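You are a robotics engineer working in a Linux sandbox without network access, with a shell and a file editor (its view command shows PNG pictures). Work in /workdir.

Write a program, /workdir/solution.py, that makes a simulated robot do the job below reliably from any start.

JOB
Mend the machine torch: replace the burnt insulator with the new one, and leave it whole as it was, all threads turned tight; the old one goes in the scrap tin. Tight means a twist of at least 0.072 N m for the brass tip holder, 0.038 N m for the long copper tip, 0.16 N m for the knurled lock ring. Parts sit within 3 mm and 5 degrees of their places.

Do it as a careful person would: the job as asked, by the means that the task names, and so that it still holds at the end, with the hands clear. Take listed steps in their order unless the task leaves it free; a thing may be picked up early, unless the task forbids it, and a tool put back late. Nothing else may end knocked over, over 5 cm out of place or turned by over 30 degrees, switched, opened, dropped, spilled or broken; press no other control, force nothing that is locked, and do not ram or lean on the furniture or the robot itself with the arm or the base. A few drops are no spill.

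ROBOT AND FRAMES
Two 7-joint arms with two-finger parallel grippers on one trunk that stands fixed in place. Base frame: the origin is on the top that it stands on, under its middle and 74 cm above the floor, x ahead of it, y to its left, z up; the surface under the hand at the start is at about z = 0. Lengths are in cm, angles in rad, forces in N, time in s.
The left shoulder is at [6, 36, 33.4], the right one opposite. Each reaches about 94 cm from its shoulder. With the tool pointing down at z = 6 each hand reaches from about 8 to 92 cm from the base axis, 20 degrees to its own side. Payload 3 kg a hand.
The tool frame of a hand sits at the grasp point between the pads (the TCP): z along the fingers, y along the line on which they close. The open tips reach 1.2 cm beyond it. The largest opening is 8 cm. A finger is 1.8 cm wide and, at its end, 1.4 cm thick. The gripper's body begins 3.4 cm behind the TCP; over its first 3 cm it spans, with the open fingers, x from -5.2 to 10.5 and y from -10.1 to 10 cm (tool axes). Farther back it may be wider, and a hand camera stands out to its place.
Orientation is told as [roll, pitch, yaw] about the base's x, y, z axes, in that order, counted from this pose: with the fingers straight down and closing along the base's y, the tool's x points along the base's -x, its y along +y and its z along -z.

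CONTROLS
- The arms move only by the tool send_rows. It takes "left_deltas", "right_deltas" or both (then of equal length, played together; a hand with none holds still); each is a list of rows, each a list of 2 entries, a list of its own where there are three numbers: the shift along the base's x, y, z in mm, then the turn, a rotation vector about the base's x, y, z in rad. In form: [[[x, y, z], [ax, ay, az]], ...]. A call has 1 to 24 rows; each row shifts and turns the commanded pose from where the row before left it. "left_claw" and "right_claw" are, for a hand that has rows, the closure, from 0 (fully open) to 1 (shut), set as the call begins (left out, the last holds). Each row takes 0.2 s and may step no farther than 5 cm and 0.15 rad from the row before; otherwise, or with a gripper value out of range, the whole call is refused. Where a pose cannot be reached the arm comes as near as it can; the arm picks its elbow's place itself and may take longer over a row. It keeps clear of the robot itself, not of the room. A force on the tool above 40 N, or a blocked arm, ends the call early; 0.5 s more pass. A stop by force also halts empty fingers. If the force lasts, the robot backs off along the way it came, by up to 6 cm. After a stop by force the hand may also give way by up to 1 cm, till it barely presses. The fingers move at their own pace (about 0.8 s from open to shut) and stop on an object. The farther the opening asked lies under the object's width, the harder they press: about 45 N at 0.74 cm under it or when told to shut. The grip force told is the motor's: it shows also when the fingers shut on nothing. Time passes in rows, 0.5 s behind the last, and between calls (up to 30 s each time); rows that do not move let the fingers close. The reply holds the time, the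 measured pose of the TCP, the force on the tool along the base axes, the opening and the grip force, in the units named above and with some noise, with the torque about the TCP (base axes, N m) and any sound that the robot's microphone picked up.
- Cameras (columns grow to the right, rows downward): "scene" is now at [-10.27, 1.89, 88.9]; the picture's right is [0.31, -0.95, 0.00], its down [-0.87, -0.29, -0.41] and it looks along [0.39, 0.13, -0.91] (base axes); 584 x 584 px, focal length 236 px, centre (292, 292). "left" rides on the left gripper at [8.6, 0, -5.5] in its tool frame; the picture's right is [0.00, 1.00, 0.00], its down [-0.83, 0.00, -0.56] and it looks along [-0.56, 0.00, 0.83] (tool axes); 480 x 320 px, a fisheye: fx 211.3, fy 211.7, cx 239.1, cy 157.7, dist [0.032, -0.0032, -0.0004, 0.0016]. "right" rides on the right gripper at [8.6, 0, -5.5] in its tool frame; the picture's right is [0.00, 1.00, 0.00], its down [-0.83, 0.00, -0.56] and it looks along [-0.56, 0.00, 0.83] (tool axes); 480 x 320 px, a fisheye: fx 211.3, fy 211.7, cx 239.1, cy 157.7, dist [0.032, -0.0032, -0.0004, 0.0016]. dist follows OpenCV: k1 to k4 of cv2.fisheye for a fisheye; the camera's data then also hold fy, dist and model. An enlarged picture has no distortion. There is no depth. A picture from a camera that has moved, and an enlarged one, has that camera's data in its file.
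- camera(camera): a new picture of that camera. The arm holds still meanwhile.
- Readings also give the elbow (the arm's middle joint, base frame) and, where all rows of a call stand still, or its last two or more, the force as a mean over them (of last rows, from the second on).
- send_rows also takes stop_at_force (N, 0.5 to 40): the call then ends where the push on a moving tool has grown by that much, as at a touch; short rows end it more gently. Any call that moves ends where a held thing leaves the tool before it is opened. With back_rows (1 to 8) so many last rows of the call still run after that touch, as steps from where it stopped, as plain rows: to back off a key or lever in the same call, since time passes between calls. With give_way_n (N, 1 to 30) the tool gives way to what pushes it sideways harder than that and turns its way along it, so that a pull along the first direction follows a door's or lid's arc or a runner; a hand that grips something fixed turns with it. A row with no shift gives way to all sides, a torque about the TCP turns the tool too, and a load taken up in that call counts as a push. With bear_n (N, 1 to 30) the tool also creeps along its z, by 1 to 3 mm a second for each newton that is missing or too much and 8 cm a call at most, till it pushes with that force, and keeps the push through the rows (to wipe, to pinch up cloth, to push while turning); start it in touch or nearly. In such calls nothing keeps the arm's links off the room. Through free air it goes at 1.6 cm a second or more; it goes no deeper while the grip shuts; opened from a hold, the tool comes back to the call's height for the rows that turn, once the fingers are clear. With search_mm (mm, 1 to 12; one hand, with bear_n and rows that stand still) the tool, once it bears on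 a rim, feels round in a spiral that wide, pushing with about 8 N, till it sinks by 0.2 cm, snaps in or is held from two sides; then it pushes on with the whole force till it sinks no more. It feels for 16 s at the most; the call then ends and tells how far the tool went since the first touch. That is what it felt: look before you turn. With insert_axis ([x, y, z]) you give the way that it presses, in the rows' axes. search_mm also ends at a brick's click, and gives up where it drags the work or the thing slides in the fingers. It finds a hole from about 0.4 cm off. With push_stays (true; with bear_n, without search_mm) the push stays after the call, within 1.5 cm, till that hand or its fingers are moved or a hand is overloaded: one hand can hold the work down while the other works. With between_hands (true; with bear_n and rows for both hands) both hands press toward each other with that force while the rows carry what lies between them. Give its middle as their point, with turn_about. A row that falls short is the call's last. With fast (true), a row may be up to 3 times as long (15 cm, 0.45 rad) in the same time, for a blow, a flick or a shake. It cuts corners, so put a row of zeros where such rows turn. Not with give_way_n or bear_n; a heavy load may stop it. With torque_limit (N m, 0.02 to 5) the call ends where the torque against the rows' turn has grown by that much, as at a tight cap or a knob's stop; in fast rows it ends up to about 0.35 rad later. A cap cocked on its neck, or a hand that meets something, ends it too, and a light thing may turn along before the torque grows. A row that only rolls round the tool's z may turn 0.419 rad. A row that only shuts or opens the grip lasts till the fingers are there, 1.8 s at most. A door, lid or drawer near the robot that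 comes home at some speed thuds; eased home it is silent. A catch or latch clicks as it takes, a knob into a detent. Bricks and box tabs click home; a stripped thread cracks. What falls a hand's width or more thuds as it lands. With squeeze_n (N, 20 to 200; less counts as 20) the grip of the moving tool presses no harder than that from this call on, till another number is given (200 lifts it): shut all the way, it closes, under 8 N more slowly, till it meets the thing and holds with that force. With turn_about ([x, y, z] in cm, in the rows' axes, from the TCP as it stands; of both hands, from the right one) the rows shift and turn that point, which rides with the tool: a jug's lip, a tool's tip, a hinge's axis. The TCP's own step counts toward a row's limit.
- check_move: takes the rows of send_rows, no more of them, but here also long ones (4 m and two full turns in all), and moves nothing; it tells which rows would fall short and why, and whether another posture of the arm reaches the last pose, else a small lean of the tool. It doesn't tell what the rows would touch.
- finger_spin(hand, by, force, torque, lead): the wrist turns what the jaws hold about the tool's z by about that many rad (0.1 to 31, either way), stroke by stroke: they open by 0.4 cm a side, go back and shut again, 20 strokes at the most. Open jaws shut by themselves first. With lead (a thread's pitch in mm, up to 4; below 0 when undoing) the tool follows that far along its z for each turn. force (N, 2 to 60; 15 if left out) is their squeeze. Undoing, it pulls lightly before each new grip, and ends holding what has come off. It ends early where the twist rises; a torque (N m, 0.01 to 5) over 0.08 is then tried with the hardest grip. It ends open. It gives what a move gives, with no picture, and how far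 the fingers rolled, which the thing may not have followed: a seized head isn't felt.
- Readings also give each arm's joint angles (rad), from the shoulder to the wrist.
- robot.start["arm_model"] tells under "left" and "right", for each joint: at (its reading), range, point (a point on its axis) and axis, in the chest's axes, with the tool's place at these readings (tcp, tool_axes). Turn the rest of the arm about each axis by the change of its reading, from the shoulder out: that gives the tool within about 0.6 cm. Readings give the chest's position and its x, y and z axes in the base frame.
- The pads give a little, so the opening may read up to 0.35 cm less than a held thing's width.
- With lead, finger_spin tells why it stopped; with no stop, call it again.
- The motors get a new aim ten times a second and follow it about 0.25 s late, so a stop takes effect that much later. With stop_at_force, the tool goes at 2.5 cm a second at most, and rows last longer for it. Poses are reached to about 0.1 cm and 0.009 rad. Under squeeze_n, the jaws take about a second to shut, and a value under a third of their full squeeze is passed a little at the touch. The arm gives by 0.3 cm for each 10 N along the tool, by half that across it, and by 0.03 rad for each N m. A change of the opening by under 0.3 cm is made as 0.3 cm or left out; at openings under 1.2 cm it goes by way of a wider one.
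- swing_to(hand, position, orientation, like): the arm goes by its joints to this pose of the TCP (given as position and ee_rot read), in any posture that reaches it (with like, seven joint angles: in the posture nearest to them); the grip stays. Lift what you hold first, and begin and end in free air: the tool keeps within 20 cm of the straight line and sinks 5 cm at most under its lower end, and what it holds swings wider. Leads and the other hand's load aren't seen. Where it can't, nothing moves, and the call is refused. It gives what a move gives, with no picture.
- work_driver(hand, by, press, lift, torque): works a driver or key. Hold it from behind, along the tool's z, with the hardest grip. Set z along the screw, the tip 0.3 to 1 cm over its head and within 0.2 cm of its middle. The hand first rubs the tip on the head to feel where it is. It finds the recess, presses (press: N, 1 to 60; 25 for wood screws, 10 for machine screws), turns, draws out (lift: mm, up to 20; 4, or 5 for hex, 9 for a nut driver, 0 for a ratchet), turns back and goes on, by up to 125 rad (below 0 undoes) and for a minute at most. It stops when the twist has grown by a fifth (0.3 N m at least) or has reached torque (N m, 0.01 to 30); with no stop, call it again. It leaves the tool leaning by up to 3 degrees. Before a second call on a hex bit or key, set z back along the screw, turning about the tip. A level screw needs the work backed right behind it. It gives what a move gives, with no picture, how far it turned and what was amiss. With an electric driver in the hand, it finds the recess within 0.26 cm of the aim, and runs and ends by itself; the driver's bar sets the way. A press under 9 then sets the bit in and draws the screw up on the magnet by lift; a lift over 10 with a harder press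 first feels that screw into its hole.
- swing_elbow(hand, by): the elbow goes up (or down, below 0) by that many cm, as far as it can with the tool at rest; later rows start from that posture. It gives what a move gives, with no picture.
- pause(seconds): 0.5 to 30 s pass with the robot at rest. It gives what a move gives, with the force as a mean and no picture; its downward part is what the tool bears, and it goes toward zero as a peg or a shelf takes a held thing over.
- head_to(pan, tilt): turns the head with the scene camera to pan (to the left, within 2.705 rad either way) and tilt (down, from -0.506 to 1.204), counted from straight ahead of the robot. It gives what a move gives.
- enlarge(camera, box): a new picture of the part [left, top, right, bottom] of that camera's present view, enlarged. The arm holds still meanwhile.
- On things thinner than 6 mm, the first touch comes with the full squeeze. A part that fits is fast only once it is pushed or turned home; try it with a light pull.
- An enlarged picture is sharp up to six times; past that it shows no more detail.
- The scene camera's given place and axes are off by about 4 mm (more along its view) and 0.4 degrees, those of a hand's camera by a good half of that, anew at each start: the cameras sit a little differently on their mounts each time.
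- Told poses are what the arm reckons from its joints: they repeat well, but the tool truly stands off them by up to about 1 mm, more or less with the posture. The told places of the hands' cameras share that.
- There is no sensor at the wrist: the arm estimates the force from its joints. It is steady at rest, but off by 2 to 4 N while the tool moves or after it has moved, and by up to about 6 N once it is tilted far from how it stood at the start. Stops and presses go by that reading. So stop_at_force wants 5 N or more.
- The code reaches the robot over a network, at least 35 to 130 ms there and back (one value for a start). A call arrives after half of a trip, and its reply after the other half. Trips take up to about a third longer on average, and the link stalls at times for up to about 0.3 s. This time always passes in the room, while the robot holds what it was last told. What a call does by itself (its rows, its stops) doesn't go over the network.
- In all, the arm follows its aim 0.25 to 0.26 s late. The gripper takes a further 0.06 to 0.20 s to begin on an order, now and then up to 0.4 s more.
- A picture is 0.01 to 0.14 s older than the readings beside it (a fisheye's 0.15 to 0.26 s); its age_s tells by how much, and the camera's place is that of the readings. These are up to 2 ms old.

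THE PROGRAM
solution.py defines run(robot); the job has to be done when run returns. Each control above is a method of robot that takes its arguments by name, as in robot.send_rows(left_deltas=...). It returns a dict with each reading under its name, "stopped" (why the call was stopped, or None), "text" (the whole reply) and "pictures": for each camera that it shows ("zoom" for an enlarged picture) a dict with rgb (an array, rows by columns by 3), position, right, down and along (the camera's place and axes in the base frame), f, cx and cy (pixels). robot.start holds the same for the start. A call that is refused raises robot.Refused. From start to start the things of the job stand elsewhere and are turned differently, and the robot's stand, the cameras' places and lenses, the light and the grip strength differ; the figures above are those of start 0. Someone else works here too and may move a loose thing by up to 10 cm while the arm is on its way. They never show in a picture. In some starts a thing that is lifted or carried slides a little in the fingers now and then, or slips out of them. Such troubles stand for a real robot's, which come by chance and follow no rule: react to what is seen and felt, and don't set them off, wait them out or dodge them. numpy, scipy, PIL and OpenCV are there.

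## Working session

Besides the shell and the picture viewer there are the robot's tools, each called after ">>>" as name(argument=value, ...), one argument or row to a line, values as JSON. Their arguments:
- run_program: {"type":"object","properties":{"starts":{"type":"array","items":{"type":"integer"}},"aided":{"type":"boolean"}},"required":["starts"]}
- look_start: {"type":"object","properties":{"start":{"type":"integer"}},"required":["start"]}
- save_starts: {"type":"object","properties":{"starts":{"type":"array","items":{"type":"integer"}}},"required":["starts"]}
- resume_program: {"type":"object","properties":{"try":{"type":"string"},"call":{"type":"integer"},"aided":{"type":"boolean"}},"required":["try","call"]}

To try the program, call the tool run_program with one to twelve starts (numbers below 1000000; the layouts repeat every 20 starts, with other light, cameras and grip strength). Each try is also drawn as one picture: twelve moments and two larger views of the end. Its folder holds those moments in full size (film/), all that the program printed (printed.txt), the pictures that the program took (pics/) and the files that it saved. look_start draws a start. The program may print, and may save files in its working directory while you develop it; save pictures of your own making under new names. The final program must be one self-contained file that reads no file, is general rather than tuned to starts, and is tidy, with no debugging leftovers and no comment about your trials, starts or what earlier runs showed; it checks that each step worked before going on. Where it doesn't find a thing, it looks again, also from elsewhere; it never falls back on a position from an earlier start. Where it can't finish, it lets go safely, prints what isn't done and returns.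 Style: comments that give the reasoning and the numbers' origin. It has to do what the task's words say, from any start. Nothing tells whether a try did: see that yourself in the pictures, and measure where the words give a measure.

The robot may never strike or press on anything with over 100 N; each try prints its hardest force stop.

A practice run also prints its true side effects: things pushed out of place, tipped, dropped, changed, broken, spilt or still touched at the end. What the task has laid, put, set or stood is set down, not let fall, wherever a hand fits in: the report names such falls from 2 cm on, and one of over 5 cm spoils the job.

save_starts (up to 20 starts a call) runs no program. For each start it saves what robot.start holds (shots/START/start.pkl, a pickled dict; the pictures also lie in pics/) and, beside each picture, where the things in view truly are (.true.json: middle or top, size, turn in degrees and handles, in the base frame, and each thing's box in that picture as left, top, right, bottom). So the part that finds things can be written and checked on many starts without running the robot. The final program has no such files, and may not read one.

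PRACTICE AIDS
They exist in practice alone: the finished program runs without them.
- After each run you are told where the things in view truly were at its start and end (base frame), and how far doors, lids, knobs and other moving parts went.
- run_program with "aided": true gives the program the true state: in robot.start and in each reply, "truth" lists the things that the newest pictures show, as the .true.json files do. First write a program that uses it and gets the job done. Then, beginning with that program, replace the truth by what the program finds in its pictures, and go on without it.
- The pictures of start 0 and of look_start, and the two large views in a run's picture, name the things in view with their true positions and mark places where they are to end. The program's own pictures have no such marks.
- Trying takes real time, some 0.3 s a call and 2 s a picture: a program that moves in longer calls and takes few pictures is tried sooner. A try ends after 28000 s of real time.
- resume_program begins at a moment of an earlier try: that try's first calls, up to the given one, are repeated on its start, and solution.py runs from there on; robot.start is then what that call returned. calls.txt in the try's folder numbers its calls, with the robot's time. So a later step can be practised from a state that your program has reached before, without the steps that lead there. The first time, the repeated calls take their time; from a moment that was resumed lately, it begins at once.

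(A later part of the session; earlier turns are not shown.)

```bash
cd /workdir && cat dev/p3_arm.py; cat dev/hooks.py; cat dev/tweak.py; cat dev/trailer.py; cat dev/wrap.py; cat dev/v.sh; cat dev/sum.py
```

```text
# ---------------------------------------------------------------- one arm

NEAR, FAR = 31.0, 75.0  # from its base, an arm reaches the table upright between these
# The torch is fixed to the bench, whose right end stands against a wall 65 from it. An elbow
# measures 10 from its joint; 3 more are kept. Till the torch is found, it gets 8 past its shoulder.
WALL, ELBOW_ROOM = 65 - 10 - 3, 8


class Arm:
    """One arm with its gripper and camera. aim is the commanded pose, which rows count from."""

    def __init__(self, robot, side):
        self.robot, self.side = robot, side
        self.sign = 1 if side == "left" else -1
        self.model = robot.start["arm_model"][side]
        self.base = np.array(self.model["point"][0][:2])
        self.wrist = np.sort(self.sign * np.array(self.model["range"][6]))
        self.least_y = self.base[1] - ELBOW_ROOM if side == "right" else -np.inf  # of the elbow
        self.opening, self.load = 8.0, None
        self.offset = 0.0  # of the load's axis from the TCP, along the tool's x
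        self.barred = []  # poses at which the arm has fallen short
        self.eye_error, self.wood, self.mount = np.zeros(3), 0.0, None
        self.read(robot.start)
        self.adopt()

    def read(self, reply):
        self.pos = np.array(reply[self.side + "_position"])
        self.axes = Rotation.from_euler("xyz", reply[self.side + "_ee_rot"]).as_matrix() * [-1, 1, -1]
        self.width, self.joints = reply[self.side + "_width"], reply[self.side + "_joint angles"]
        self.reply = reply

    def adopt(self, near=None):
        """Take the measured pose as the aim, as the robot does after a stop.

        The yaw counts on past half a turn, as the wrist joint does; near tells which turn.
        """
        if near is None:
            near = self.heading(self.pos) + self.sign * self.joints[6]
        yaw = near + wrap(np.arctan2(-self.axes[0, 1], self.axes[1, 1]) - near)
        self.aim = np.r_[self.pos, yaw, np.arctan2(self.axes[2, 0], -self.axes[2, 2])]
        self.aim_axes = self.axes

    def heading(self, xy):
        return np.arctan2(xy[1] - self.base[1], xy[0] - self.base[0])

    def reach(self, points):
        return np.linalg.norm(points[..., :2] - self.base, axis=-1)

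    def roll_range(self, xy):
        """The yaws that keep the wrist 0.3 from its stops, as (least, most)."""
        return self.heading(xy) + self.wrist + [0.3, -0.3]

    def may_reach(self, p):
        """A first, cheap test, by the wrist's place 21 behind the TCP."""
        least, most = self.roll_range(p)
        return least < p[3] < most and NEAR < self.reach(p[:3] - 21 * tool_axes(*p[3:])[:, 2]) < FAR

    def skeleton(self, joints):
        """A point on each joint's axis and the TCP; the joints' axes and the tool's three."""
        model = self.model
        points, axes = np.vstack([model["point"], model["tcp"]]), np.vstack([model["axis"], model["tool_axes"]])
        for k in range(6, -1, -1):
            turn = Rotation.from_rotvec(axes[k] * (joints[k] - model["at"][k])).as_matrix().T
            points[k:], axes[k:] = points[k] + (points[k:] - points[k]) @ turn, axes[k:] @ turn
        return points + self.robot.start["chest position"], axes

    def elbows(self, poses):
        """Where the elbow will be at each pose, to 2: the arm follows by the least change of its joints."""
        joints = np.array(self.joints)
        for p in poses:
            for share in (0.5, 1, 1):
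                points, axes = self.skeleton(joints)
                miss = np.r_[p[:3] - points[7], Rotation.from_matrix(tool_axes(*p[3:]) @ axes[7:]).as_rotvec()]
                jacobian = np.c_[np.cross(axes[:7], points[7] - points[:7]), axes[:7]].T
                joints += share * np.linalg.pinv(jacobian) @ miss
            yield points[3]

    def off_wall(self, poses):
        """Whether the elbow keeps its distance from the wall on that way, or at least gets no nearer."""
        now, *then = (y for _, y, _ in self.elbows([self.aim, *poses]))
        return all(y > min(self.least_y, now - 0.3) for y in then)

    def rows(self, poses):
        """Rows through the poses, rounded as the robot rounds them, and where they lead."""
        pos, axes, rows = self.aim[:3], self.aim_axes, []
        for p in poses:
            shift = np.round((p[:3] - pos) * 10, 1)
            turn = np.round(Rotation.from_matrix(tool_axes(*p[3:]) @ axes.T).as_rotvec(), 3)
            turn *= np.abs(turn).max() > 0.0015  # a resting row stays one
            pos, axes = pos + shift / 10, Rotation.from_rotvec(turn).as_matrix() @ axes
            rows.append([shift.tolist(), turn.tolist()])
        return rows, pos, axes

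    def can(self, stops):
        """Whether the arm can follow straight lines through the stops."""
        lines = list(zip([self.aim, *stops], stops))
        barred = [q for q in self.barred if gap(q, self.aim) > 3]  # it has to get away from one
        if any(gap(p, q) < 2.5 for q in barred for a, b in lines for p in line(a, b, 2.0)):
            return False
        poses = [p for a, b in lines for p in line(a, b, 99, 2.0)]
        reply = self.robot.check_move(**{self.side + "_deltas": self.rows(poses)[0]})
        return "fall short" not in reply["text"] and self.off_wall(self.path(stops, 4.0))

    def play(self, poses, opening=None, **options):
        """Go through the poses, a row each. False if the arm stopped or fell short."""
        if opening is not None:
            self.opening = opening
        for k in range(0, len(poses), 24):
            batch = poses[k:k + 24]
            if not self.off_wall(batch):
                self.lift_elbow()
                if not self.off_wall(batch):
                    raise Setback("the elbow would meet the wall")
            rows, pos, axes = self.rows(batch)
            order = {self.side + "_deltas": rows, self.side + "_claw": 1 - self.opening / 8}
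            self.read(self.robot.send_rows(**order, **options))
            arrived = not self.reply["stopped"] and "out of reach" not in self.reply["text"]
            if arrived:
                self.aim, self.aim_axes = np.r_[pos, batch[-1][3:]], axes
            else:
                self.adopt(batch[len(batch) // 2][3])
            if self.load and "left the tool" in self.reply["text"]:
                self.shut()  # that is also told of a part that has only slid; the width decides
                raise Setback(f"the {self.load.name} has slid in the fingers")
            if self.load and self.width < 0.5:
                name, self.load = self.load.name, None
                raise Setback(f"the {name} has slipped out of the fingers")
            if not arrived:
                return False
        return True

    def path(self, stops, step):
        """Straight lines through the stops; a resting row at each keeps the arm from cutting it."""
        return [p for a, b in zip([self.aim, *stops], stops) if np.abs(b - a).max() > 0.01
                for p in line(a, b, step) + [b]]

    def follow(self, poses, opening=None):
        if not self.play(poses, opening):
            why = self.reply["stopped"] or "out of reach"
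            if "force" not in why:
                self.barred.append(self.aim)
            raise Setback(f"the {self.side} arm did not get to {poses[-1][:3].round()} ({why})")

    def go(self, goal, step=4.0):
        self.follow(self.path([goal], step))

    def rise(self, z, step=4.0):
        self.go(raised(self.aim, max(z, self.aim[2])), step=step)

    def feel_to(self, z, force, opening=None, slack=0.6):
        """Go down or up to z, or until the push has grown by force. True if within slack of z.

        The force reading jumps by up to 4 N as the arm sets off, so one early stop proves nothing.
        """
        goal = raised(self.aim, z)
        for _ in range(2):
            self.play([self.aim, *line(self.aim, goal, 0.4), goal], opening, stop_at_force=force)
            if abs(self.pos[2] - z) < 0.6:
                break
        return abs(self.pos[2] - z) < slack

    def shut(self, squeeze=22):
        """Grip; 22 N hold a part against some 18 N along the fingers, and then let it slide."""
        self.play([self.aim], 0.0, squeeze_n=squeeze)

    def open(self, opening=None):
        """Let go; if no opening is given, one that leaves the usual room round what is held."""
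        self.load = None
        self.play([self.aim], opening or min(self.width + SPARE, 8.0))

    def expect(self, part, widths=None):
        """Make sure that the shut fingers have the part between them."""
        least, most = widths or part.widths
        if not least < self.width < most:
            raise Setback(f"the fingers do not find the {part.name}")

    def lift_elbow(self):
        self.read(self.robot.swing_elbow(hand=self.side, by=20))
        self.adopt(self.aim[3])

    def straighten(self):
        """Rolling the hand swings the elbow sideways, and long ways then swing it farther. The third
        joint tells by how much. Beyond 1.1 the elbow may not come back the way it went."""
        if abs(self.joints[2]) > 0.5:
            self.lift_elbow()
        if abs(self.joints[2]) > 1.1:
            self.untwist()

    def untwist(self):
        """Swing to the same pose with the third joint's turn given to the first, which shares its axis
        when the upper arm is upright. A swing may stray far and sink by 5, and a load hangs by up to 7,
        so it is made that high over the leaflet, or as high as the wall allows."""
        heights = np.linspace(max(self.aim[2], LEAFLET_TOP + 13), self.aim[2], 8)
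        self.play(next(filter(self.off_wall, (self.path([raised(self.aim, z)], 3.0) for z in heights))))
        q = self.joints
        order = dict(hand=self.side, position=self.pos.tolist(), orientation=list(self.reply[self.side + "_ee_rot"]),
                     like=[q[0] + q[2], q[1], 0.0, q[3], 0.0, q[5], q[6]])
        for _ in range(4):
            with contextlib.suppress(self.robot.Refused):  # its planner does not find the way every time
                self.read(self.robot.swing_to(**order))
                return self.adopt()
        raise Setback(f"the {self.side} arm finds no way out of its twist")

    def view(self, picture):
        return View(picture, self.axes @ self.eye_error, self.wood)

    def look(self):
        picture = self.robot.camera(camera=self.side)["pictures"][self.side]
        if self.mount is None:
            self.mount = self.view(picture)  # the same camera, in tool axes
            self.mount.eye, self.mount.axes = (self.mount.eye - self.pos) @ self.axes, self.mount.axes @ self.axes
        view = self.view(picture)
        if np.isscalar(self.wood):
            # The middle of the picture looks at the table's working area, which is mostly bare.
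            table = lattice(np.arange(14, 38), np.arange(-20, 20), [0])
            self.wood = view.wood = np.median(view.sample(view.colours(), table[view.shows(table)]), 0)
        return view

    def zoom(self, part, foot, margin):
        """An enlarged picture that takes in the part and a margin round it."""
        r = part.radius + margin
        box = foot + lattice([-r, r], [-r, r], [0, part.height])
        pixels = self.mount.project((box - self.pos) @ self.axes)
        low, high, size = pixels.min(0), pixels.max(0), self.mount.rgb.shape[1::-1]
        half = np.clip((high - low).max() / 2, 40, 110)  # under 80 pixels it shows no more
        middle = np.clip((low + high) / 2, half, np.array(size) - half)
        box = [int(v) for v in np.r_[middle - half, middle + half]]
        return self.view(self.robot.enlarge(camera=self.side, box=box)["pictures"]["zoom"])
import pickle, time, numpy as np, functools
def install(G, robot):
    Job, Arm = G['Job'], G['Arm']
    def short(v):
        if isinstance(v,(G['Part'],)): return v.name.split()[0]
        if isinstance(v,G['Thread']): return v.part.name
        if isinstance(v,Arm): return v.side[0]
        if isinstance(v,G['View']): return 'V'
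        if isinstance(v,np.ndarray): return str(v.round(2).tolist()).replace(' ','') if v.size<7 else 'A'
        if isinstance(v,(list,tuple)): return '('+','.join(short(x) for x in v)+')' if len(v)<4 else 'L'+short(v[0])
        if isinstance(v,(float,np.floating)): return f'{v:.2f}'
        if callable(v): return v.__name__
        return str(v)
    def trace(owner,name,get,put,pre=False,skip=1):
        f=get(owner,name)
        @functools.wraps(f)
        def g(*a,**k):
            if pre: robot.note('>>',name,*[short(x) for x in a[skip:]])
            try: r=f(*a,**k)
            except Exception as e:
                robot.note('!!',name,type(e).__name__,e); raise
            if not pre: robot.note(name,*[short(x) for x in a[skip:]],'->',short(r))
            return r
        put(owner,name,g)
    for n in 'survey calibrate feel_axis search pick lift_off set_down park move insist recover scrap put_on undo tighten tighten_tip engage'.split():
        if hasattr(Job,n): trace(Job,n,getattr,setattr,True)
    for n in 'grips sits comes_free stroke_ends'.split(): trace(Job,n,getattr,setattr)
    trace(Arm,'untwist',getattr,setattr,True); trace(Arm,'feel_to',getattr,setattr)
    for n in ('fit_upright','fit_fallen','level','locate'): trace(G,n,dict.get,dict.__setitem__)
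    trace(Arm,'lift_elbow',getattr,setattr,True)
    ow=Arm.off_wall
    def o(self,poses):
        r=ow(self,poses)
        if not r: robot.note('WALL',short(self.aim),short(poses[-1]),round(min(e[1] for e in self.elbows(poses)),1),round(self.least_y,1))
        return r
    Arm.off_wall=o
    play=Arm.play
    def pl(self,poses,*a,**k):
        E=np.array(list(self.elbows(poses))); r=play(self,poses,*a,**k)
        if r and len(poses):
            err=np.linalg.norm(E[-1]-self.reply[self.side+'_elbow'])
            if err>1.5 or E[:,1].min()<self.least_y+3: robot.note('ELBOW',self.side[0],'err',round(err,1),'margin',round(E[:,1].min()-self.least_y,1),len(poses))
        return r
    Arm.play=pl
    view=Arm.view
    def v(self,picture):
        pickle.dump((picture,self.pos,self.axes,self.width,dict(robot.truth),self.eye_error,self.wood),open(f'v{robot.n:03d}.pkl','wb'))
        return view(self,picture)
    Arm.view=v
    fa=Job.feel_axis
    def f(self,part):
        t=self.torch.copy(); fa(self,part); robot.note('AXIS',t.round(2),self.torch.round(2),[a.eye_error.round(2) for a in self.arms])
    Job.feel_axis=f
    try:
        import tweak; tweak.install(G,robot)
    except ImportError: pass
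# practice only: made-up slips to exercise the recovery code
import numpy as np
MODE=dict(slip=1.0, absent=0.0)
def install(G, robot):
    Job, Arm = G['Job'], G['Arm']
    rng=np.random.default_rng(int(np.sum(robot.start['pictures']['left']['rgb'].astype(np.int64))))
    st=dict(left=None)
    absent=rng.random()<MODE['absent']
    insist=Job.insist
    def ins(self,step,subject):
        st['left']=None
        if isinstance(subject,G['Part']):
            if absent and subject in self.on_torch:
                robot.note('ABSENT search',subject.name,[round(float(s[0]),2) for s in self.sightings(subject)])
            if rng.random()<MODE['slip']: st['left']=int(rng.integers(3,22))
        r=insist(self,step,subject)
        if absent and isinstance(subject,G['Part']) and subject not in self.on_torch and not r:
            robot.note('ABSENT sits',subject.name); self.sits(subject,subject.seat,0.8)
        return r
    Job.insist=ins
    play=Arm.play
    def pl(self,poses,opening=None,**o):
        if self.load and st['left'] is not None and not o:
            if st['left']>=len(poses): st['left']-=len(poses)
            else:
                k=st['left']; st['left']=None
                if k>1: play(self,poses[:k-1])
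                part=self.load; self.load=None
                robot.note('SLIP',part.name,self.aim.round(1))
                play(self,poses[max(k-1,0):k+3],self.width+0.5)
                self.load=part; self.shut()
                return play(self,poses[k+3:])
        return play(self,poses,opening,**o)
    Arm.play=pl


# ======== DEV ONLY
import sys, pickle, time; sys.path.insert(0, '/workdir/dev')
from wrap import Proxy
import hooks
_run = run
def run(robot):
    robot = Proxy(robot)
    hooks.install(globals(), robot)
    _run(robot)
import pickle, time, numpy as np
SKIP=('left_','right_','chest','head','time_s','left joints','right joints','taken')
SHORT={'new insulator':'new','gas diffuser':'dif','long copper nozzle':'noz','brass tip holder':'hol','long copper tip':'tip','knurled lock ring':'ring','burnt insulator':'old','scrap tin':'tin','torch leaflet':'leaf','mug':'mug'}
class Proxy:
    def __init__(s,robot,n=0):
        s._r=robot; s.start=robot.start; s.Refused=robot.Refused; s.n=n; s.f=open('log.txt','w'); s.truth={}; s._truth(robot.start)
    def _truth(s,r):
        out=[]
        for t in r.get('truth') or []:
            if 'centre' in t:
                k=SHORT.get(t['name'],t['name']); o=s.truth.get(k)
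                if o is None or (o['centre'],o['yaw'],o['tilt'])!=(t['centre'],t['yaw'],t['tilt']): out.append(f"{k}{t['centre']} y{t['yaw']:.0f} t{t['tilt']}")
                s.truth[k]=t
        return ' '.join(out).replace(', ',',')
    def note(s,*a): print('#',*a,file=s.f,flush=True)
    def __getattr__(s,name):
        def call(**kw):
            r=getattr(s._r,name)(**kw); s.n+=1
            h='left' if 'left_deltas' in kw or kw.get('hand')=='left' or kw.get('camera')=='left' else 'right'
            o={k:(round(v,2) if isinstance(v,float) else v) for k,v in kw.items() if not k.endswith(('_deltas','_claw')) and k not in('hand','like')}
            line=f"{s.n} {name[:6]} {h[0]}"
            if h+'_position' in r and name not in('camera','enlarge','check_move'):
                f=lambda k:str(r[h+k]).replace(', ',',')
                line+=f" t{r['time_s']} p{f('_position')} e{f('_ee_rot')} F{f('_contact_force')} T{f('_torque')} w{r[h+'_width']} g{r[h+'_finger_force']} E{[round(v) for v in r[h+'_elbow']]} Q{[round(v,1) for v in r[h+'_joint angles']]}".replace(', ',',')
            ex=[l[:160] for l in r['text'].split('\n') if not l.startswith(SKIP) and name!='enlarge']
            print(line,' '.join(f'{k}={v}' for k,v in o.items()),'|'.join(ex),s._truth(r),file=s.f,flush=True)
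            return r
        return call
#!/bin/bash
# v.sh RUN FROM TO : compact view of log lines
sed -n "$2,$3p" /workdir/runs/$1/log.txt | grep -vE '^[0-9]+ (camera|enlarg|check_) [lr] +(camera|box|every|$)' | sed -E 's/(hardest press|stops so far)[^|]*\|?//g; s/ F\[[^]]*\] T\[[^]]*\]//; s/ g[0-9.]+ / /; s/ e\[[^,]*,([^,]*),([^]]*)\]/ (\1 \2)/; s/send_r //; s/stopped in row ([0-9]+) \([a-z]* hand\): (.{0,30}).{0,100}/STOP\1:\2/; s/ tip\[[^]]*\] y[-0-9]* t[0-9]*//; s/by=20 .{0,150}/ELB/; s/position=.*//; s/  +/ /g' | cut -c1-${W:-190}
import re,sys,glob,numpy as np
# one-line health summary per run + anomalies
for run in sorted(glob.glob(f'/workdir/runs/{sys.argv[1]}*'),key=lambda s:int(s.split('start')[1])):
    L=open(run+'/log.txt').read().split('\n'); odd=[]; ey=[]; ax=''; ins=[]; lv=[]; fits=[]; tr={}; last=''; picks=[]; loc=[]
    for i,l in enumerate(L):
        for m in re.finditer(r'(\w+)\[([-\d.]+),([-\d.]+),([-\d.]+)\] y(-?\d+) t(\d+)',l): tr[m[1]]=[float(v) for v in m.groups()[1:]]
        m=re.search(r'^\d+ \w+ r .*E\[([^]]*)\]',l)
        if m: ey.append(float(m[1].split(',')[1]))
        if l.startswith('# AXIS') and not ax and 'noz' in tr:
            v=re.findall(r'\[([^]]*)\]',l); ax=str((10*(np.array(v[1].split(),float)-tr['noz'][:2])).round(1))
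        m=re.match(r'# feel_to [\d.]+ 14 -> (.*)',l)
        if m: ins.append(m[1][0])
        m=re.match(r'# level .* -> \((.*)',l)
        if m: lv.append(m[1][:4])
        m=re.match(r'# fit_upright .* -> \(([-\d.]+),',l)
        if m: fits.append(float(m[1]))
        m=re.match(r'# locate .*,([\d.]+)\)$',l)
        if m: loc.append(float(m[1]))
        if l.startswith('# !!') and l.split()[3:]!=last: odd.append(f'L{i} '+l[5:110]); last=l.split()[3:]
        l=l.split('stops so far')[0]
        if not l.startswith('#'):
            last=''
            if 'check_' not in l and re.search('out of reach|leant|blocked|thud|crack|left the tool|passed its limit|slid|sound',l): odd.append(l.split()[0]+' '+re.sub(r'^.*Q\[[^]]*\] *','',l)[:130])
    cnt=lambda k:sum(l.startswith('# >> '+k) for l in L)
    print(run.split('/')[-1],'axis',ax,'Ey',min(ey),'ins',' '.join(ins),'lv',' '.join(lv),'fit',min(fits or [0]),'loc',min(loc or [0]),'picks',cnt('pick'),'srch',cnt('search'),'untw',cnt('untwist'))
    for o in odd[:8]: print('    ',o)
```

```bash
cd /workdir && sed -n 1,330p dev/p4_job.py
```

```text
# ---------------------------------------------------------------- the job

TRIES = 8
HOVER = 2.3  # the TCP's height over a part for a look at it: the finger tips are 1.1 clear
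# The pitches at which the hand still gets its finger tips down to the table: the camera
# is in the way beyond the first, the box on the hand's back beyond the second.
LOW, HIGH = np.radians([-30, 50])
# What the hand does at a part, as (turn, pitch): one grip, or two a quarter turn apart.
ONCE, TWICE = [(0.0, 0.0)], [(turn, 0.0) for turn in np.linspace(0, np.pi / 2, 7)]


class Job:
    def __init__(self, robot):
        self.robot = robot
        self.arms = Arm(robot, "left"), Arm(robot, "right")
        self.main = self.helper = self.active = None
        self.torch = self.plate = self.leaflet = self.tin = None
        self.on_torch = {OLD, DIFFUSER, HOLDER, NOZZLE}
        self.places = {}  # the foot and the axis of each part that is off the torch and not in a hand
        # The robot's own mast with its foot and bracket, and the arms' bases.
        self.body = [post([0, 0], 5, 9), slab(np.zeros(3), (7.5, 3, 12)), post([-1, 0], 3, 99),
                     *[post(arm.base - [3, 0], 11, 40) for arm in self.arms]]

    # ---- room to move

    @property
    def stack(self):
        """The height of the torch's top as it is now."""
        return max([STEM_TOP] + [part.seat + part.height for part in self.on_torch])

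    def things(self, but=None):
        """The obstacles on the table; none before the survey, whose poses are over them all."""
        if self.leaflet is None:
            return []
        found = [easel(self.leaflet), slab(self.tin, TIN, hollow=True)]
        found += [rod(part, *place) for part, place in self.places.items() if part is not but]
        if but is not TORCH:
            found += [slab(self.plate, PLATE), slab(self.plate, BLOCK), post(self.torch, RING.radius, NECK_TOP),
                      post(self.torch, 1.3, self.stack)]
        return found

    def room(self, p, things, opening, load=None):
        """How far the hand and its load are, at that pose, from the nearest of the things."""
        points = np.vstack([HAND, finger_points(opening)]) @ tool_axes(*p[3:]).T
        if load:
            points = np.vstack([points, shell([-load.radius] * 2 + [-load.hang], [load.radius] * 2 + [0])])
        return min([distance(p[:3] + points).min() for distance in things], default=99)

    def floor(self, points):
        """The height at which a part would stand at each point."""
        levels = (self.tin, TIN, TIN_FLOOR), (self.plate, PLATE, PLATE[2])
        return np.max([z * (slab(place, size)(points * [1, 1, 0]) < 0) for place, size, z in levels], 0)

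    def route(self, arm, goal, then=()):
        """The stops of the lowest way to the goal that keeps 1.5 clear and that the arm can
        follow, also on through the poses of then. None if there is no such way.

        Nothing on the table overhangs, so straight up and down is always free. An empty hand
        stays over 11, which clears the tallest loose part even if that has been moved.
        """
        things, opening = self.things(), max(arm.opening, arm.width)

        def way(style, height):
            a, b = raised(arm.aim, max(arm.aim[2], height)), raised(goal, max(goal[2], height))
            middle = (a + b) / 2
            return {"straight": [a, b], "turn first": [a, np.r_[a[:3], b[3:]], b],
                    "turn last": [a, np.r_[b[:3], a[3:]], b],
                    "mid table": [a, np.r_[28, 0, middle[2:4], 0], b]}[style]

        def clear(stops):
            return all(self.room(p, things, opening, arm.load) > 1.5
                       for a, b in zip(stops, stops[1:]) for p in line(a, b, 2.0, 0.2))

        styles = ["straight", "turn first", "turn last", "mid table"]
        for height in np.arange(11, 42, 2.0):
            for style in [s for s in styles if clear(way(s, height))]:
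                stops = way(style, height) + [goal]
                if arm.can(stops + list(then)):
                    return stops
                styles.remove(style)
        return None

    def use(self, arm):
        """Make the arm ready to travel. Only one arm at a time is over the work."""
        if self.active not in (None, arm):
            self.rest(self.active)
        self.active = arm
        arm.straighten()

    def travel(self, arm, goal):
        self.use(arm)
        stops = self.route(arm, goal)
        if stops is None:
            raise Setback(f"the {arm.side} arm has no free way to {goal[:3].round()}")
        arm.follow(arm.path(stops, 3.0 if arm.load else 4.0))

    def rest(self, arm):
        """Out ahead of its own base, where the elbow stands over the shoulder."""
        self.travel(arm, pose(arm.base + [48, 6 * arm.sign], 38, 0.0))

    def over_torch(self, arm, roll=0.0):
        self.travel(arm, pose(self.torch, self.stack + 3, arm.heading(self.torch) + roll))

    def grips(self, arm, part, point, series=ONCE, yaw=None, opening=None):
        """The poses in which the arm can go through a series of (turn, pitch) with its TCP at
        a point of the part, or as low over it as the hand gets. Empty if it cannot.

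        The yaw that the series counts from is free unless it is given.
        """
        yaws = arm.heading(point) + around(4, np.pi / 24) if yaw is None else yaw + TURN * np.arange(-2, 3)
        heights = [max(point[2], self.floor(point) + hand_depth(pitch)) for _, pitch in series]
        options = [[pose(point, z, y + turn, pitch) for z, (turn, pitch) in zip(heights, series)] for y in yaws]
        things, scores = self.things(but=part) + self.body, np.full(len(yaws), -np.inf)
        for k, poses in enumerate(options):
            if all(map(arm.may_reach, poses)):
                room = min(self.room(p, things, opening or part.opening) for p in poses)
                # Room counts up to 2.5; beyond that the yaw nearest to the wrist's middle wins.
                if room > 0.4:
                    scores[k] = min(room, 2.5) - 0.25 * abs(np.mean(poses, 0)[3] - arm.heading(point))
        while scores.max() > -np.inf:
            k = scores.argmax()
            self.use(arm)
            if self.route(arm, raised(options[k][0], heights[0] + 4), options[k]):
                return options[k]
            scores[np.abs(yaws - yaws[k]) < 0.6] = -np.inf
        return []

    # ---- finding things

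    def overview(self, arm):
        """Pictures from high over the table: two looking ahead, then one looking back."""
        for x, y, yaw in ((24, 2, 0.0), (24, -14, 0.0), (24, 0, -3.6)):
            goal = pose([x, y * arm.sign], 36, yaw * arm.sign)
            self.use(arm)
            if self.route(arm, goal):
                self.travel(arm, goal)
                yield arm.look()

    def find_tin(self, views, places):
        tin, score = locate(views, is_red, border(TIN, -0.8, TIN[2]), border(TIN, 1.2, TIN[2] / 2), places)
        if score > LOCATED:
            self.tin = tin
        return score > LOCATED

    def table_places(self, leaflet):
        """Places and turns for a large thing, in front of the leaflet with its printed pictures."""
        places = lattice(np.arange(10, 60, 1.5), np.arange(-42, 43, 1.5), np.arange(8) * np.pi / 8)
        return places[easel(leaflet)(places * [1, 1, 0]) > 3]

    def find_furnishings(self, views):
        """The leaflet, the torch's plate and the tin; False unless the views show all three."""
        facing_us = lattice(np.arange(28, 66, 1.5), np.arange(-40, 41, 2), around(0.7, 0.07) - np.pi / 2)
        leaflet, score = locate(views, is_white, leaflet_border(-0.9), leaflet_border(0.9), facing_us)
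        places = self.table_places(leaflet)
        plate, plate_score = locate(views, is_blue, border(PLATE, -0.7, PLATE[2]),
                                    border(PLATE, 1.0, PLATE[2] / 2), places)
        if min(score, plate_score) < LOCATED or not self.find_tin(views, places):
            return False
        self.leaflet, self.plate, self.torch = leaflet, plate, plate[:2].copy()
        self.arms[1].least_y = self.torch[1] - WALL
        return True

    def look_round(self):
        for arm in self.arms[::-1]:
            views = []
            for view in self.overview(arm):
                views.append(view)
                if len(views) > 1 and self.find_furnishings(views):
                    return
        raise Setback("the torch, the tin and the leaflet are not all to be seen")

    def calibrate(self, arm):
        """Find the torch's axis and how far the camera sits from its told place.

        That error turns with the hand and the torch does not, so two opposite views part them.
        """
        if arm.mount is None and not any(self.overview(arm)):
            raise Setback(f"the {arm.side} camera gets no view of the table")
        for rolls in ((1.5, -1.6), (-0.3, -3.1)):
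            terms, feet, scores = [], [], []
            for roll in rolls:
                self.over_torch(arm, roll * arm.sign)
                guess = at(self.torch, TORCH.seat)
                score, foot, _ = fit_upright(arm.zoom(TORCH, guess, 1.0), TORCH, guess, 1.8, depth=True)
                terms.append(np.c_[np.eye(3, 2), -arm.axes])
                feet.append(foot - TORCH.seat * UP)
                scores.append(score)
            solution = np.linalg.lstsq(np.vstack(terms), np.hstack(feet), rcond=None)[0]
            if min(scores) > SEEN:
                self.torch, arm.eye_error = solution[:2], arm.eye_error + solution[2:]
                self.plate[:2] = self.torch
                return
        raise Setback(f"the {arm.side} camera does not make out the torch")

    def feel_axis(self, part):
        """Gripping a part that is screwed down pulls the hand onto the torch's axis along the line
        of closing, so two grips a quarter turn apart give the axis in the arm's own reckoning:
        to 0.1 on the nozzle, which gives a little, and to 0.03 on the holder."""
        arm = self.main
        self.over_torch(arm, arm.sign * np.pi / 4)
        arm.feel_to(part.seat + part.hold, 12, part.opening)
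        for roll in (0, -arm.sign * np.pi / 2):
            arm.go(pose(self.torch, arm.aim[2], arm.aim[3] + roll))
            arm.shut()
            arm.expect(part)
            closing = arm.axes[:2, 1]
            self.torch = self.torch + closing * (closing @ (arm.pos[:2] - self.torch))
            arm.open(part.opening)
        arm.rise(self.stack + 3)

    def sightings(self, part):
        """Look all over the table with one hand's camera and then the other's. Yields
        (score, foot, axis) for each patch of the part's colour, read as upright and as fallen."""
        points = lattice(np.arange(-6, 70, 0.4), np.arange(-56, 56, 0.4), [0])
        points[:, 2] = self.floor(points) + part.height / 2
        reach = 1.2 + part.height / 3  # the patch may be anywhere along the part
        for arm in sorted(self.arms, key=lambda a: a is not self.active):
            for view in self.overview(arm):
                for _, spot in zip(range(3), spots(view, part, points, self.things() + self.body)):
                    ground = at(spot, self.floor(spot))
                    close = arm.zoom(part, ground, reach + part.height / 3)
                    yield max((fit(close, part, ground, reach, close.mask(part.colour))
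                               for fit in (fit_upright, fit_fallen)), key=lambda found: found[0])

    def search(self, part):
        """Find the part on the table; False if it is nowhere to be seen."""
        self.places.pop(part, None)
        best = FOUND
        for score, foot, axis in self.sightings(part):
            if score > best:
                best, place = score, (foot, axis)
            if best > SURE:
                break
        if best > FOUND:
            self.places[part] = place
        return best > FOUND

    def sits(self, part, z, slack=0.55):
        """Whether the part is seen on the torch with its foot at z, from one of three sides.
        A picture tells that height to 0.3."""
        arm = self.main
        for roll in (0, -1.0, 1.0):
            self.over_torch(arm, roll)
            found, score = level(arm.zoom(part, at(self.torch, part.seat), 1.0), part, self.torch)
            if score > SEEN and abs(found - z) < slack:
                return True
        return False

    # ---- taking and putting

    def pick(self, arm, part, poses, widths=None):
        """Take the part off the table. A grip centres it along the line of closing only, so
        for the stem it is gripped a second time, a quarter turn on."""
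        foot, axis = self.places[part]
        first, last, opening = poses[0], poses[-1], (widths or part.widths)[1] + SPARE
        arm.open(opening)
        self.travel(arm, raised(first, foot[2] + part.height + HOVER))
        if axis is UP and not first[4]:  # only then does the camera see it past the fingers
            score, foot, _ = fit_upright(arm.zoom(part, foot, 1.2), part, foot, 1.5)
            if score < SEEN:
                raise Setback(f"the {part.name} is not where it was")
            arm.go(pose(foot, *arm.aim[2:]))
        if not arm.feel_to(first[2], 8):
            raise Setback(f"something is in the way of the {part.name}")
        arm.shut()
        centre = arm.pos
        if last is not first:
            arm.expect(part)
            arm.open(opening)
            arm.go(pose(centre, *last[2:]))
            arm.shut()
        arm.expect(part, widths)
        del self.places[part]
        arm.load, arm.offset = part, (centre - arm.pos) @ arm.axes[:, 0]
        arm.rise(arm.aim[2] + 3, step=1.0)

    def lift_off(self, part):
        """Draw the part off the torch with the main hand."""
        arm = self.main
        if part is HOLDER:
            self.undo(HOLDER_THREAD)
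        else:
            self.over_torch(arm)
            arm.feel_to(part.seat + part.hold, 10, part.opening)
            arm.shut()
            arm.expect(part)
        grip, arm.load, arm.offset = arm.aim, part, 0.0
        self.on_torch.remove(part)
        if not arm.feel_to(self.stack + part.hang + 1.5, 10):
            arm.feel_to(grip[2], 10)
            arm.open()
            self.on_torch.add(part)
            if part is NOZZLE:  # its ring takes the thread again if it falls back onto it
                arm.rise(self.stack + 3)
                self.unscrew(RING_THREAD, RING_THREAD.turns)
            raise Setback(f"the {part.name} is stuck on the torch")

    def set_down(self, arm, goal):
        """Lower the load at that pose until it bears, which it should 0.3 before the hand stops."""
        part = arm.load
        self.travel(arm, raised(goal, goal[2] + part.sag + 1.0))
        arm.feel_to(goal[2] - 0.3, 6)
        arm.open()
        self.places[part] = at(goal, self.floor(goal[:3])), UP
        arm.rise(self.places[part][0][2] + part.height + HOVER)

    def park(self, arm, next_arm, series=None, hold=None):
        """Put the arm's load on a free spot of the table that next_arm reaches too. The spot has
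        room for the series (see grips), whose first pose puts it down, with the TCP at hold."""
        part = arm.load
        series = series or (TWICE if arm is self.main else ONCE)
        points = lattice(np.arange(13, 48), np.arange(-34, 35), [0])
        room = np.min([distance(points) for distance in self.things() + self.body + [slab(self.tin, TIN)]], 0)
        # The hand sweeps a circle of 11 at a height that only the torch and the nozzle reach.
        tall = [self.torch] + [foot for other, (foot, _) in self.places.items() if NOZZLE in (other, part)]
        apart = np.array([np.linalg.norm(points[:, :2] - xy[:2], axis=1) for xy in tall])
        scores = np.minimum(room, 7) + np.minimum(apart.min(0), 14) - 0.1 * apart[0]
        scores += np.minimum(np.linalg.norm(points, axis=1) - 21, 0)  # the arms shy away from the mast
        for a in self.arms:
            # Well within the reach of the arms that need it, and well off the other's base.
            near, far = (NEAR + 5, FAR - 13) if a in (arm, next_arm) else (NEAR - 4, 99)
            scores += 2 * np.minimum(a.reach(points) - near, 0) + np.minimum(far - a.reach(points), 0)
        for _ in range(20):
            foot = points[scores.argmax()]
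            poses = self.grips(arm, part, at(foot, hold or part.hold), series)
            if poses:
                return self.set_down(arm, poses[0])
            scores[np.linalg.norm(points - foot, axis=1) < 4] = -np.inf
        raise Setback(f"there is no free spot for the {part.name}")
```

```bash
cd /workdir && sed -n 330,650p dev/p4_job.py
```

```text
    def ways_to_move(self, part):
        """The grips that may move a part as it stands or lies, the most useful first: the point,
        yaw and pitch, the widths, and the series and height for putting it down again."""
        foot, axis = self.places[part]
        if axis is UP:
            for pitch in (0.0, HIGH / 2, LOW, HIGH):
                yield foot + part.hold * UP, None, pitch, None, [(0.0, pitch)] if pitch else None, None
            return
        # A fallen part is gripped across its middle, and stood up by pitching the hand through a
        # quarter turn. For the table to allow that, the hand has to lean over its top end first.
        middle, top = foot + axis * part.height / 2, np.arctan2(axis[1], axis[0])
        steady = 0.7 * np.arctan(2 * part.radius / part.height)  # from this tilt it settles on its foot
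        for side, pitch in ((1, LOW), (-1, HIGH), (1, 0.0)):
            upright = pitch + side * (np.pi / 2 + part.droop)
            end = next(p for p in np.linspace(upright, 0, 50) if hand_depth(p) < max(part.height / 2, 1.8))
            if abs(upright - end) < steady:
                yield middle, top + np.pi * (side > 0), pitch, None, [(0.0, end)], part.height / 2 - 0.2
        # Where there is no room for that, any grip will do to lay it where there is.
        for turn, pitch in [(turn, pitch) for pitch in (0.0, HIGH / 2, LOW) for turn in (0, 1, -1, 2)]:
            widths = (part.height - 0.4, part.height + 0.3) if turn % 2 else None  # end to end
            if not widths or widths[1] + SPARE < 8:
                turn *= np.pi / 2
                yield middle, top + np.pi - turn, pitch, widths, [(0.0, pitch), (turn, LOW)], part.radius

    def move(self, part, next_arm):
        """Bring a part that next_arm cannot take as it is to a better spot, with whichever arm can."""
        fallen = self.places[part][1] is not UP
        for point, yaw, pitch, widths, series, hold in self.ways_to_move(part):
            for arm in sorted(self.arms, key=lambda a: a is not next_arm):
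                poses = self.grips(arm, part, point, [(0.0, pitch)], yaw, widths and widths[1] + SPARE)
                if poses:
                    self.pick(arm, part, poses, widths)
                    if fallen:
                        arm.rise(self.stack + 3)  # it sticks out sideways
                    self.park(arm, next_arm, series, hold)
                    if fallen and not self.search(part):
                        raise Setback(f"the {part.name} has rolled away")
                    return
        raise Setback(f"no hand can get at the {part.name}")

    def fetch(self, arm, part, series):
        """End with the part upright in that arm's hand, wherever it is now."""
        if part in self.on_torch:
            self.lift_off(part)
            if arm is self.main:
                return
            self.park(self.main, arm)
        for _ in range(4):
            foot, axis = self.places[part]
            poses = axis is UP and self.grips(arm, part, foot + part.hold * UP, series)
            if poses:
                return self.pick(arm, part, poses)
            self.move(part, arm)
        raise Setback(f"the {arm.side} hand cannot take the {part.name}")

    def look_at_tin(self, arm, yaw):
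        """Find the tin again from just over it, or else from the overview: it is a loose thing."""
        self.travel(arm, pose(self.tin, TIN[2] + 4, yaw))
        nearby = self.tin + lattice(around(3, 1), around(3, 1), around(0.4, 0.2))
        if not self.find_tin([arm.look()], nearby):
            if not any(self.find_tin([view], self.table_places(self.leaflet)) for view in self.overview(arm)):
                raise Setback("the tin is nowhere to be seen")

    def grip_in_tin(self, arm, part):
        poses = self.grips(arm, part, at(self.tin, TIN_FLOOR + part.hold))
        return poses[0] if poses else None

    # ---- threads

    def stroke_ends(self, thread):
        """The yaw at which the hand comes down round the part, and the other end of the longest
        stroke that has room and that the arm can make."""
        arm = self.main
        yaws = arm.heading(self.torch) - arm.sign * np.linspace(*thread.rolls, 25)
        grips = [thread.grip(self.torch, yaw, thread.tight) for yaw in yaws]
        things = self.things(but=TORCH) + self.body
        free = [self.room(p, things, thread.opening) > 2 for p in grips]
        spans = [(a, b) for a in range(25) for b in range(a + 5, 25) if all(free[a:b + 1])]
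        while spans:
            a, b = max(spans, key=lambda span: span[1] - span[0])
            way = [pose(self.torch, self.stack + 4, yaws[a]), raised(grips[a], self.stack + 4)]
            if arm.can(way + grips[a:b:3] + [grips[b]]):
                return yaws[a], yaws[b]
            spans = [(c, d) for c, d in spans if max(abs(c - a), abs(d - b)) > 2]
        raise Setback(f"there is no room to turn the {thread.part.name}")

    def engage(self, thread, z):
        """Come down round the part from above. Returns the lowest and highest yaw of a stroke."""
        arm = self.main
        self.over_torch(arm)
        entry, far = self.stroke_ends(thread)
        grip = thread.grip(self.torch, entry, z)
        arm.go(pose(self.torch, self.stack + 4, entry))
        arm.go(raised(grip, self.stack + 4))
        if not arm.feel_to(grip[2], 15, thread.opening):
            raise Setback(f"something is in the way of the {thread.part.name}")
        return np.sort([entry, far])

    def disengage(self, thread, ends):
        """Leave the part the way the hand came in."""
        arm = self.main
        entry = ends[::-arm.sign][0]
        arm.open(thread.opening)
        self.swing_back(thread, entry, thread.loose)
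        arm.rise(self.stack + 4, step=2.5)
        arm.go(pose(self.torch, arm.aim[2], entry))

    def swing_back(self, thread, yaw, z):
        """Open the fingers and sweep round to that yaw."""
        arm = self.main
        arm.follow([arm.aim] + thread.sweep(self.torch, [arm.aim[3], yaw], z), thread.opening)

    def comes_free(self):
        """Pull by 0.3, which is 10 N: a free part lets the hand rise by that, a thread by half at most."""
        arm = self.main
        held, before = arm.aim, arm.pos[2]
        arm.play([raised(held, held[2] + 0.3)] * 2)
        free = arm.pos[2] - before > 0.17
        arm.play([held])
        return free

    def undo(self, thread, done=0.0):
        """Unscrew the part, of whose turns so many are done, until it comes free, and keep hold
        of it. Returns the strokes' ends."""
        arm = self.main
        ends = self.engage(thread, thread.tight + done * thread.lead)
        stroke = (ends[1] - ends[0]) / TURN
        for turns in done + np.arange(0, thread.turns + 3, stroke):
            z = min(thread.tight + turns * thread.lead, thread.loose)
            self.swing_back(thread, ends[0], z)
            arm.shut(30)  # the jaws then pass 0.4 N m on the holder and 0.8 on the ring
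            arm.expect(thread.part)
            arm.play(thread.sweep(self.torch, ends, z, stroke * thread.lead))
            if turns + stroke > thread.turns - 0.6 and self.comes_free():
                return ends
        raise Setback(f"the {thread.part.name} does not come undone")

    def tighten(self, thread, ends, turns):
        """Screw the part home; turns of it are done.

        The jaws serve as a torque wrench. At 20 N they ride up the corners of the holder's
        hexagon at 0.25 N m and those of the ring's knurl at 0.55, over three times what is asked
        and half of what the threads stand. So the last turn goes row by row until they open.
        """
        arm = self.main
        stroke = (ends[1] - ends[0]) / TURN
        for turns in np.arange(turns, thread.turns + 3, stroke):
            z = max(thread.loose - turns * thread.lead, thread.tight + 0.05)
            self.swing_back(thread, ends[1], z)
            arm.shut(20)
            arm.expect(thread.part)
            # Aiming 0.1 low presses the part with 3 N, so that its thread takes.
            poses = thread.sweep(self.torch, ends[::-1], z - 0.1, -stroke * thread.lead * (turns < thread.turns))
            quick = int(np.clip((thread.turns - 0.7 - turns) / stroke, 0, 1) * len(poses))
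            arm.play(poses[:quick])
            narrowest = arm.width
            for p in poses[quick:]:
                if not arm.play([p]):
                    break
                narrowest = min(narrowest, arm.width)
                if arm.width > narrowest + 0.07:  # half the way from a flat to a corner of the knurl
                    return
        raise Setback(f"the {thread.part.name} does not come tight")

    # ---- the steps

    def survey(self, _):
        left = self.arms[0]
        self.rest(left)
        self.look_round()
        if not self.search(NEW):
            raise Setback(f"the {NEW.name} is nowhere to be seen")
        # The slanted hand needs room in front of its own base, so the farther arm works the
        # torch. The left one is preferred by 6: it has no wall beside its elbow.
        self.helper, self.main = sorted(self.arms, key=lambda a: a.reach(self.torch) + 6 * (a is left))
        for arm in (self.helper, self.main):
            self.calibrate(arm)
        self.feel_axis(NOZZLE)

    def unscrew(self, thread, done=0.0):
        self.disengage(thread, self.undo(thread, done))

    def take_off(self, part):
        """The part waits on the table, or stays where it has landed."""
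        if part in self.on_torch:
            self.lift_off(part)
            self.park(self.main, self.main)

    def scrap(self, part):
        """Lay the part on the tin's floor and see that it lies there."""
        if part not in self.places or slab(self.tin, TIN)(self.places[part][0]) > 0:
            arm = next((a for a in (self.main, self.helper) if self.grip_in_tin(a, part) is not None), None)
            if arm is None:
                raise Setback("no hand can get into the tin")
            self.fetch(arm, part, ONCE)
            goal = self.grip_in_tin(arm, part)
            if goal is not None:
                self.look_at_tin(arm, goal[3])
            if goal is None or np.linalg.norm(self.tin[:2] - goal[:2]) > 1.5:
                raise Setback("the tin is not where it was")
            self.set_down(arm, pose(self.tin, *goal[2:]))
            self.look_at_tin(arm, goal[3])
            foot = self.places[part][0]
            score, foot, _ = fit_upright(arm.zoom(part, foot, 2.0), part, foot, 2.0)
            if score < SEEN or slab(self.tin, TIN)(foot) > 0:
                raise Setback(f"the {part.name} is not seen in the tin")

    def put_on(self, part):
        """Lower the part over the stem onto its seat; the holder also takes its thread."""
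        arm = self.main
        self.fetch(arm, part, TWICE)
        self.travel(arm, pose(self.torch, self.stack + part.hang + 1.5, arm.heading(self.torch)))
        ends = np.sort(self.stroke_ends(HOLDER_THREAD))[::-1] if part is HOLDER else [arm.aim[3]]
        axis = self.torch - arm.offset * tool_axes(ends[0], 0)[:2, 0]
        # The parts have a play of 0.1. One that meets a rim stops 1.4 or more over its seat, and is
        # tried again by that play to one side after another. 14 N is less than the grip holds.
        for shift in [0, *[0.11 * np.array([np.cos(a), np.sin(a)]) for a in 2.4 * np.arange(6)]]:
            arm.go(pose(axis + shift, arm.aim[2], ends[0]))
            if arm.feel_to(part.seat + part.hold - 0.1, 14, slack=1.0):
                break
            arm.rise(arm.aim[2] + 0.5)
        else:
            raise Setback(f"the {part.name} does not go down onto its seat")
        if part is HOLDER:
            arm.play(HOLDER_THREAD.sweep(self.torch, ends, arm.aim[2], -0.08))
            if self.comes_free():
                raise Setback(f"the {part.name} does not take its thread")
        arm.open(part.opening)
        self.on_torch.add(part)
        arm.rise(self.stack + 3)
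        if not self.sits(part, part.seat):
            raise Setback(f"the {part.name} is not seen on its seat")

    def screw_home(self, thread):
        """A thread that jams in its first turns feels tight too, but leaves its part too high."""
        ends = self.engage(thread, thread.loose)
        self.tighten(thread, ends, thread.started)
        self.disengage(thread, ends)
        if not self.sits(thread.part, thread.home, thread.loose - thread.tight - 0.25):
            raise Setback(f"the {thread.part.name} is tight but not seen to be home")

    def tighten_tip(self, _):
        """The tip was never undone; a short turn with the pads slipping on it makes sure of it."""
        arm = self.main
        self.over_torch(arm)
        arm.feel_to(TIP_GRIP, 10, 2.4)
        arm.shut(20)
        if not 0.7 < arm.width < 1.1:
            raise Setback("the tip is not in its holder")
        arm.play(line(arm.aim, arm.aim - [0, 0, 0, 0.4, 0], turn=0.05))
        arm.open()
        arm.rise(self.stack + 3)

    def steps(self):
        return [("find the things", self.survey, None),
                ("undo the lock ring", self.unscrew, RING_THREAD),
                ("take off the nozzle", self.take_off, NOZZLE),
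                ("feel for the stem's axis", lambda _: self.feel_axis(HOLDER), None),
                ("take off the tip holder", self.take_off, HOLDER),
                ("take off the gas diffuser", self.take_off, DIFFUSER),
                ("scrap the burnt insulator", self.scrap, OLD),
                ("fit the new insulator", self.put_on, NEW),
                ("fit the gas diffuser", self.put_on, DIFFUSER),
                ("fit the tip holder", self.put_on, HOLDER),
                ("tighten the tip holder", self.screw_home, HOLDER_THREAD),
                ("tighten the tip", self.tighten_tip, None),
                ("fit the nozzle", self.put_on, NOZZLE),
                ("tighten the lock ring", self.screw_home, RING_THREAD),
                ("clear the hands", lambda _: self.rest(self.main), None)]

    # ---- setbacks

    def withdraw(self):
        """Park what is held, or let go of it if it is stuck, and draw the hand back.
        True if a part was parked."""
        arm = self.active
        parks = arm.load and arm.feel_to(max(arm.aim[2], self.stack + arm.load.hang + 1.5), 10)
        if parks:
            self.park(arm, arm)
        if not arm.opening:
            arm.open()
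        arm.rise(max(self.stack + 3, min(arm.aim[2] + 4, 30)), step=2.5)
        self.rest(arm)
        return parks

    def recover(self, part):
        """Withdraw. If the step is about a part that the hand has lost or missed, look where
        that is now. Unless it turns up on the table, the fingers will feel for it on the torch."""
        if not self.withdraw() and isinstance(part, Part):
            self.places.pop(part, None)
            self.on_torch.add(part)
            if not self.sits(part, part.seat) and self.search(part):
                self.on_torch.remove(part)

    def insist(self, step, subject):
        """Repeat a step until it has worked. Returns the last setback if it never does."""
        setback = None
        for _ in range(TRIES):
            try:
                if setback:
                    self.recover(subject)
                step(subject)
                return None
            except (Setback, self.robot.Refused) as why:
                setback = why
        return setback


def run(robot):
    job = Job(robot)
    steps = job.steps()
    for k, (_, step, subject) in enumerate(steps):
        setback = job.insist(step, subject)
        if setback:
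            job.insist(lambda _: job.withdraw(), None)
            print(f"Stopped, as {setback}. Not done: {', '.join(name for name, *_ in steps[k:])}.")
            return
    print("The torch is mended and tight, and the burnt insulator is in the tin.")
```

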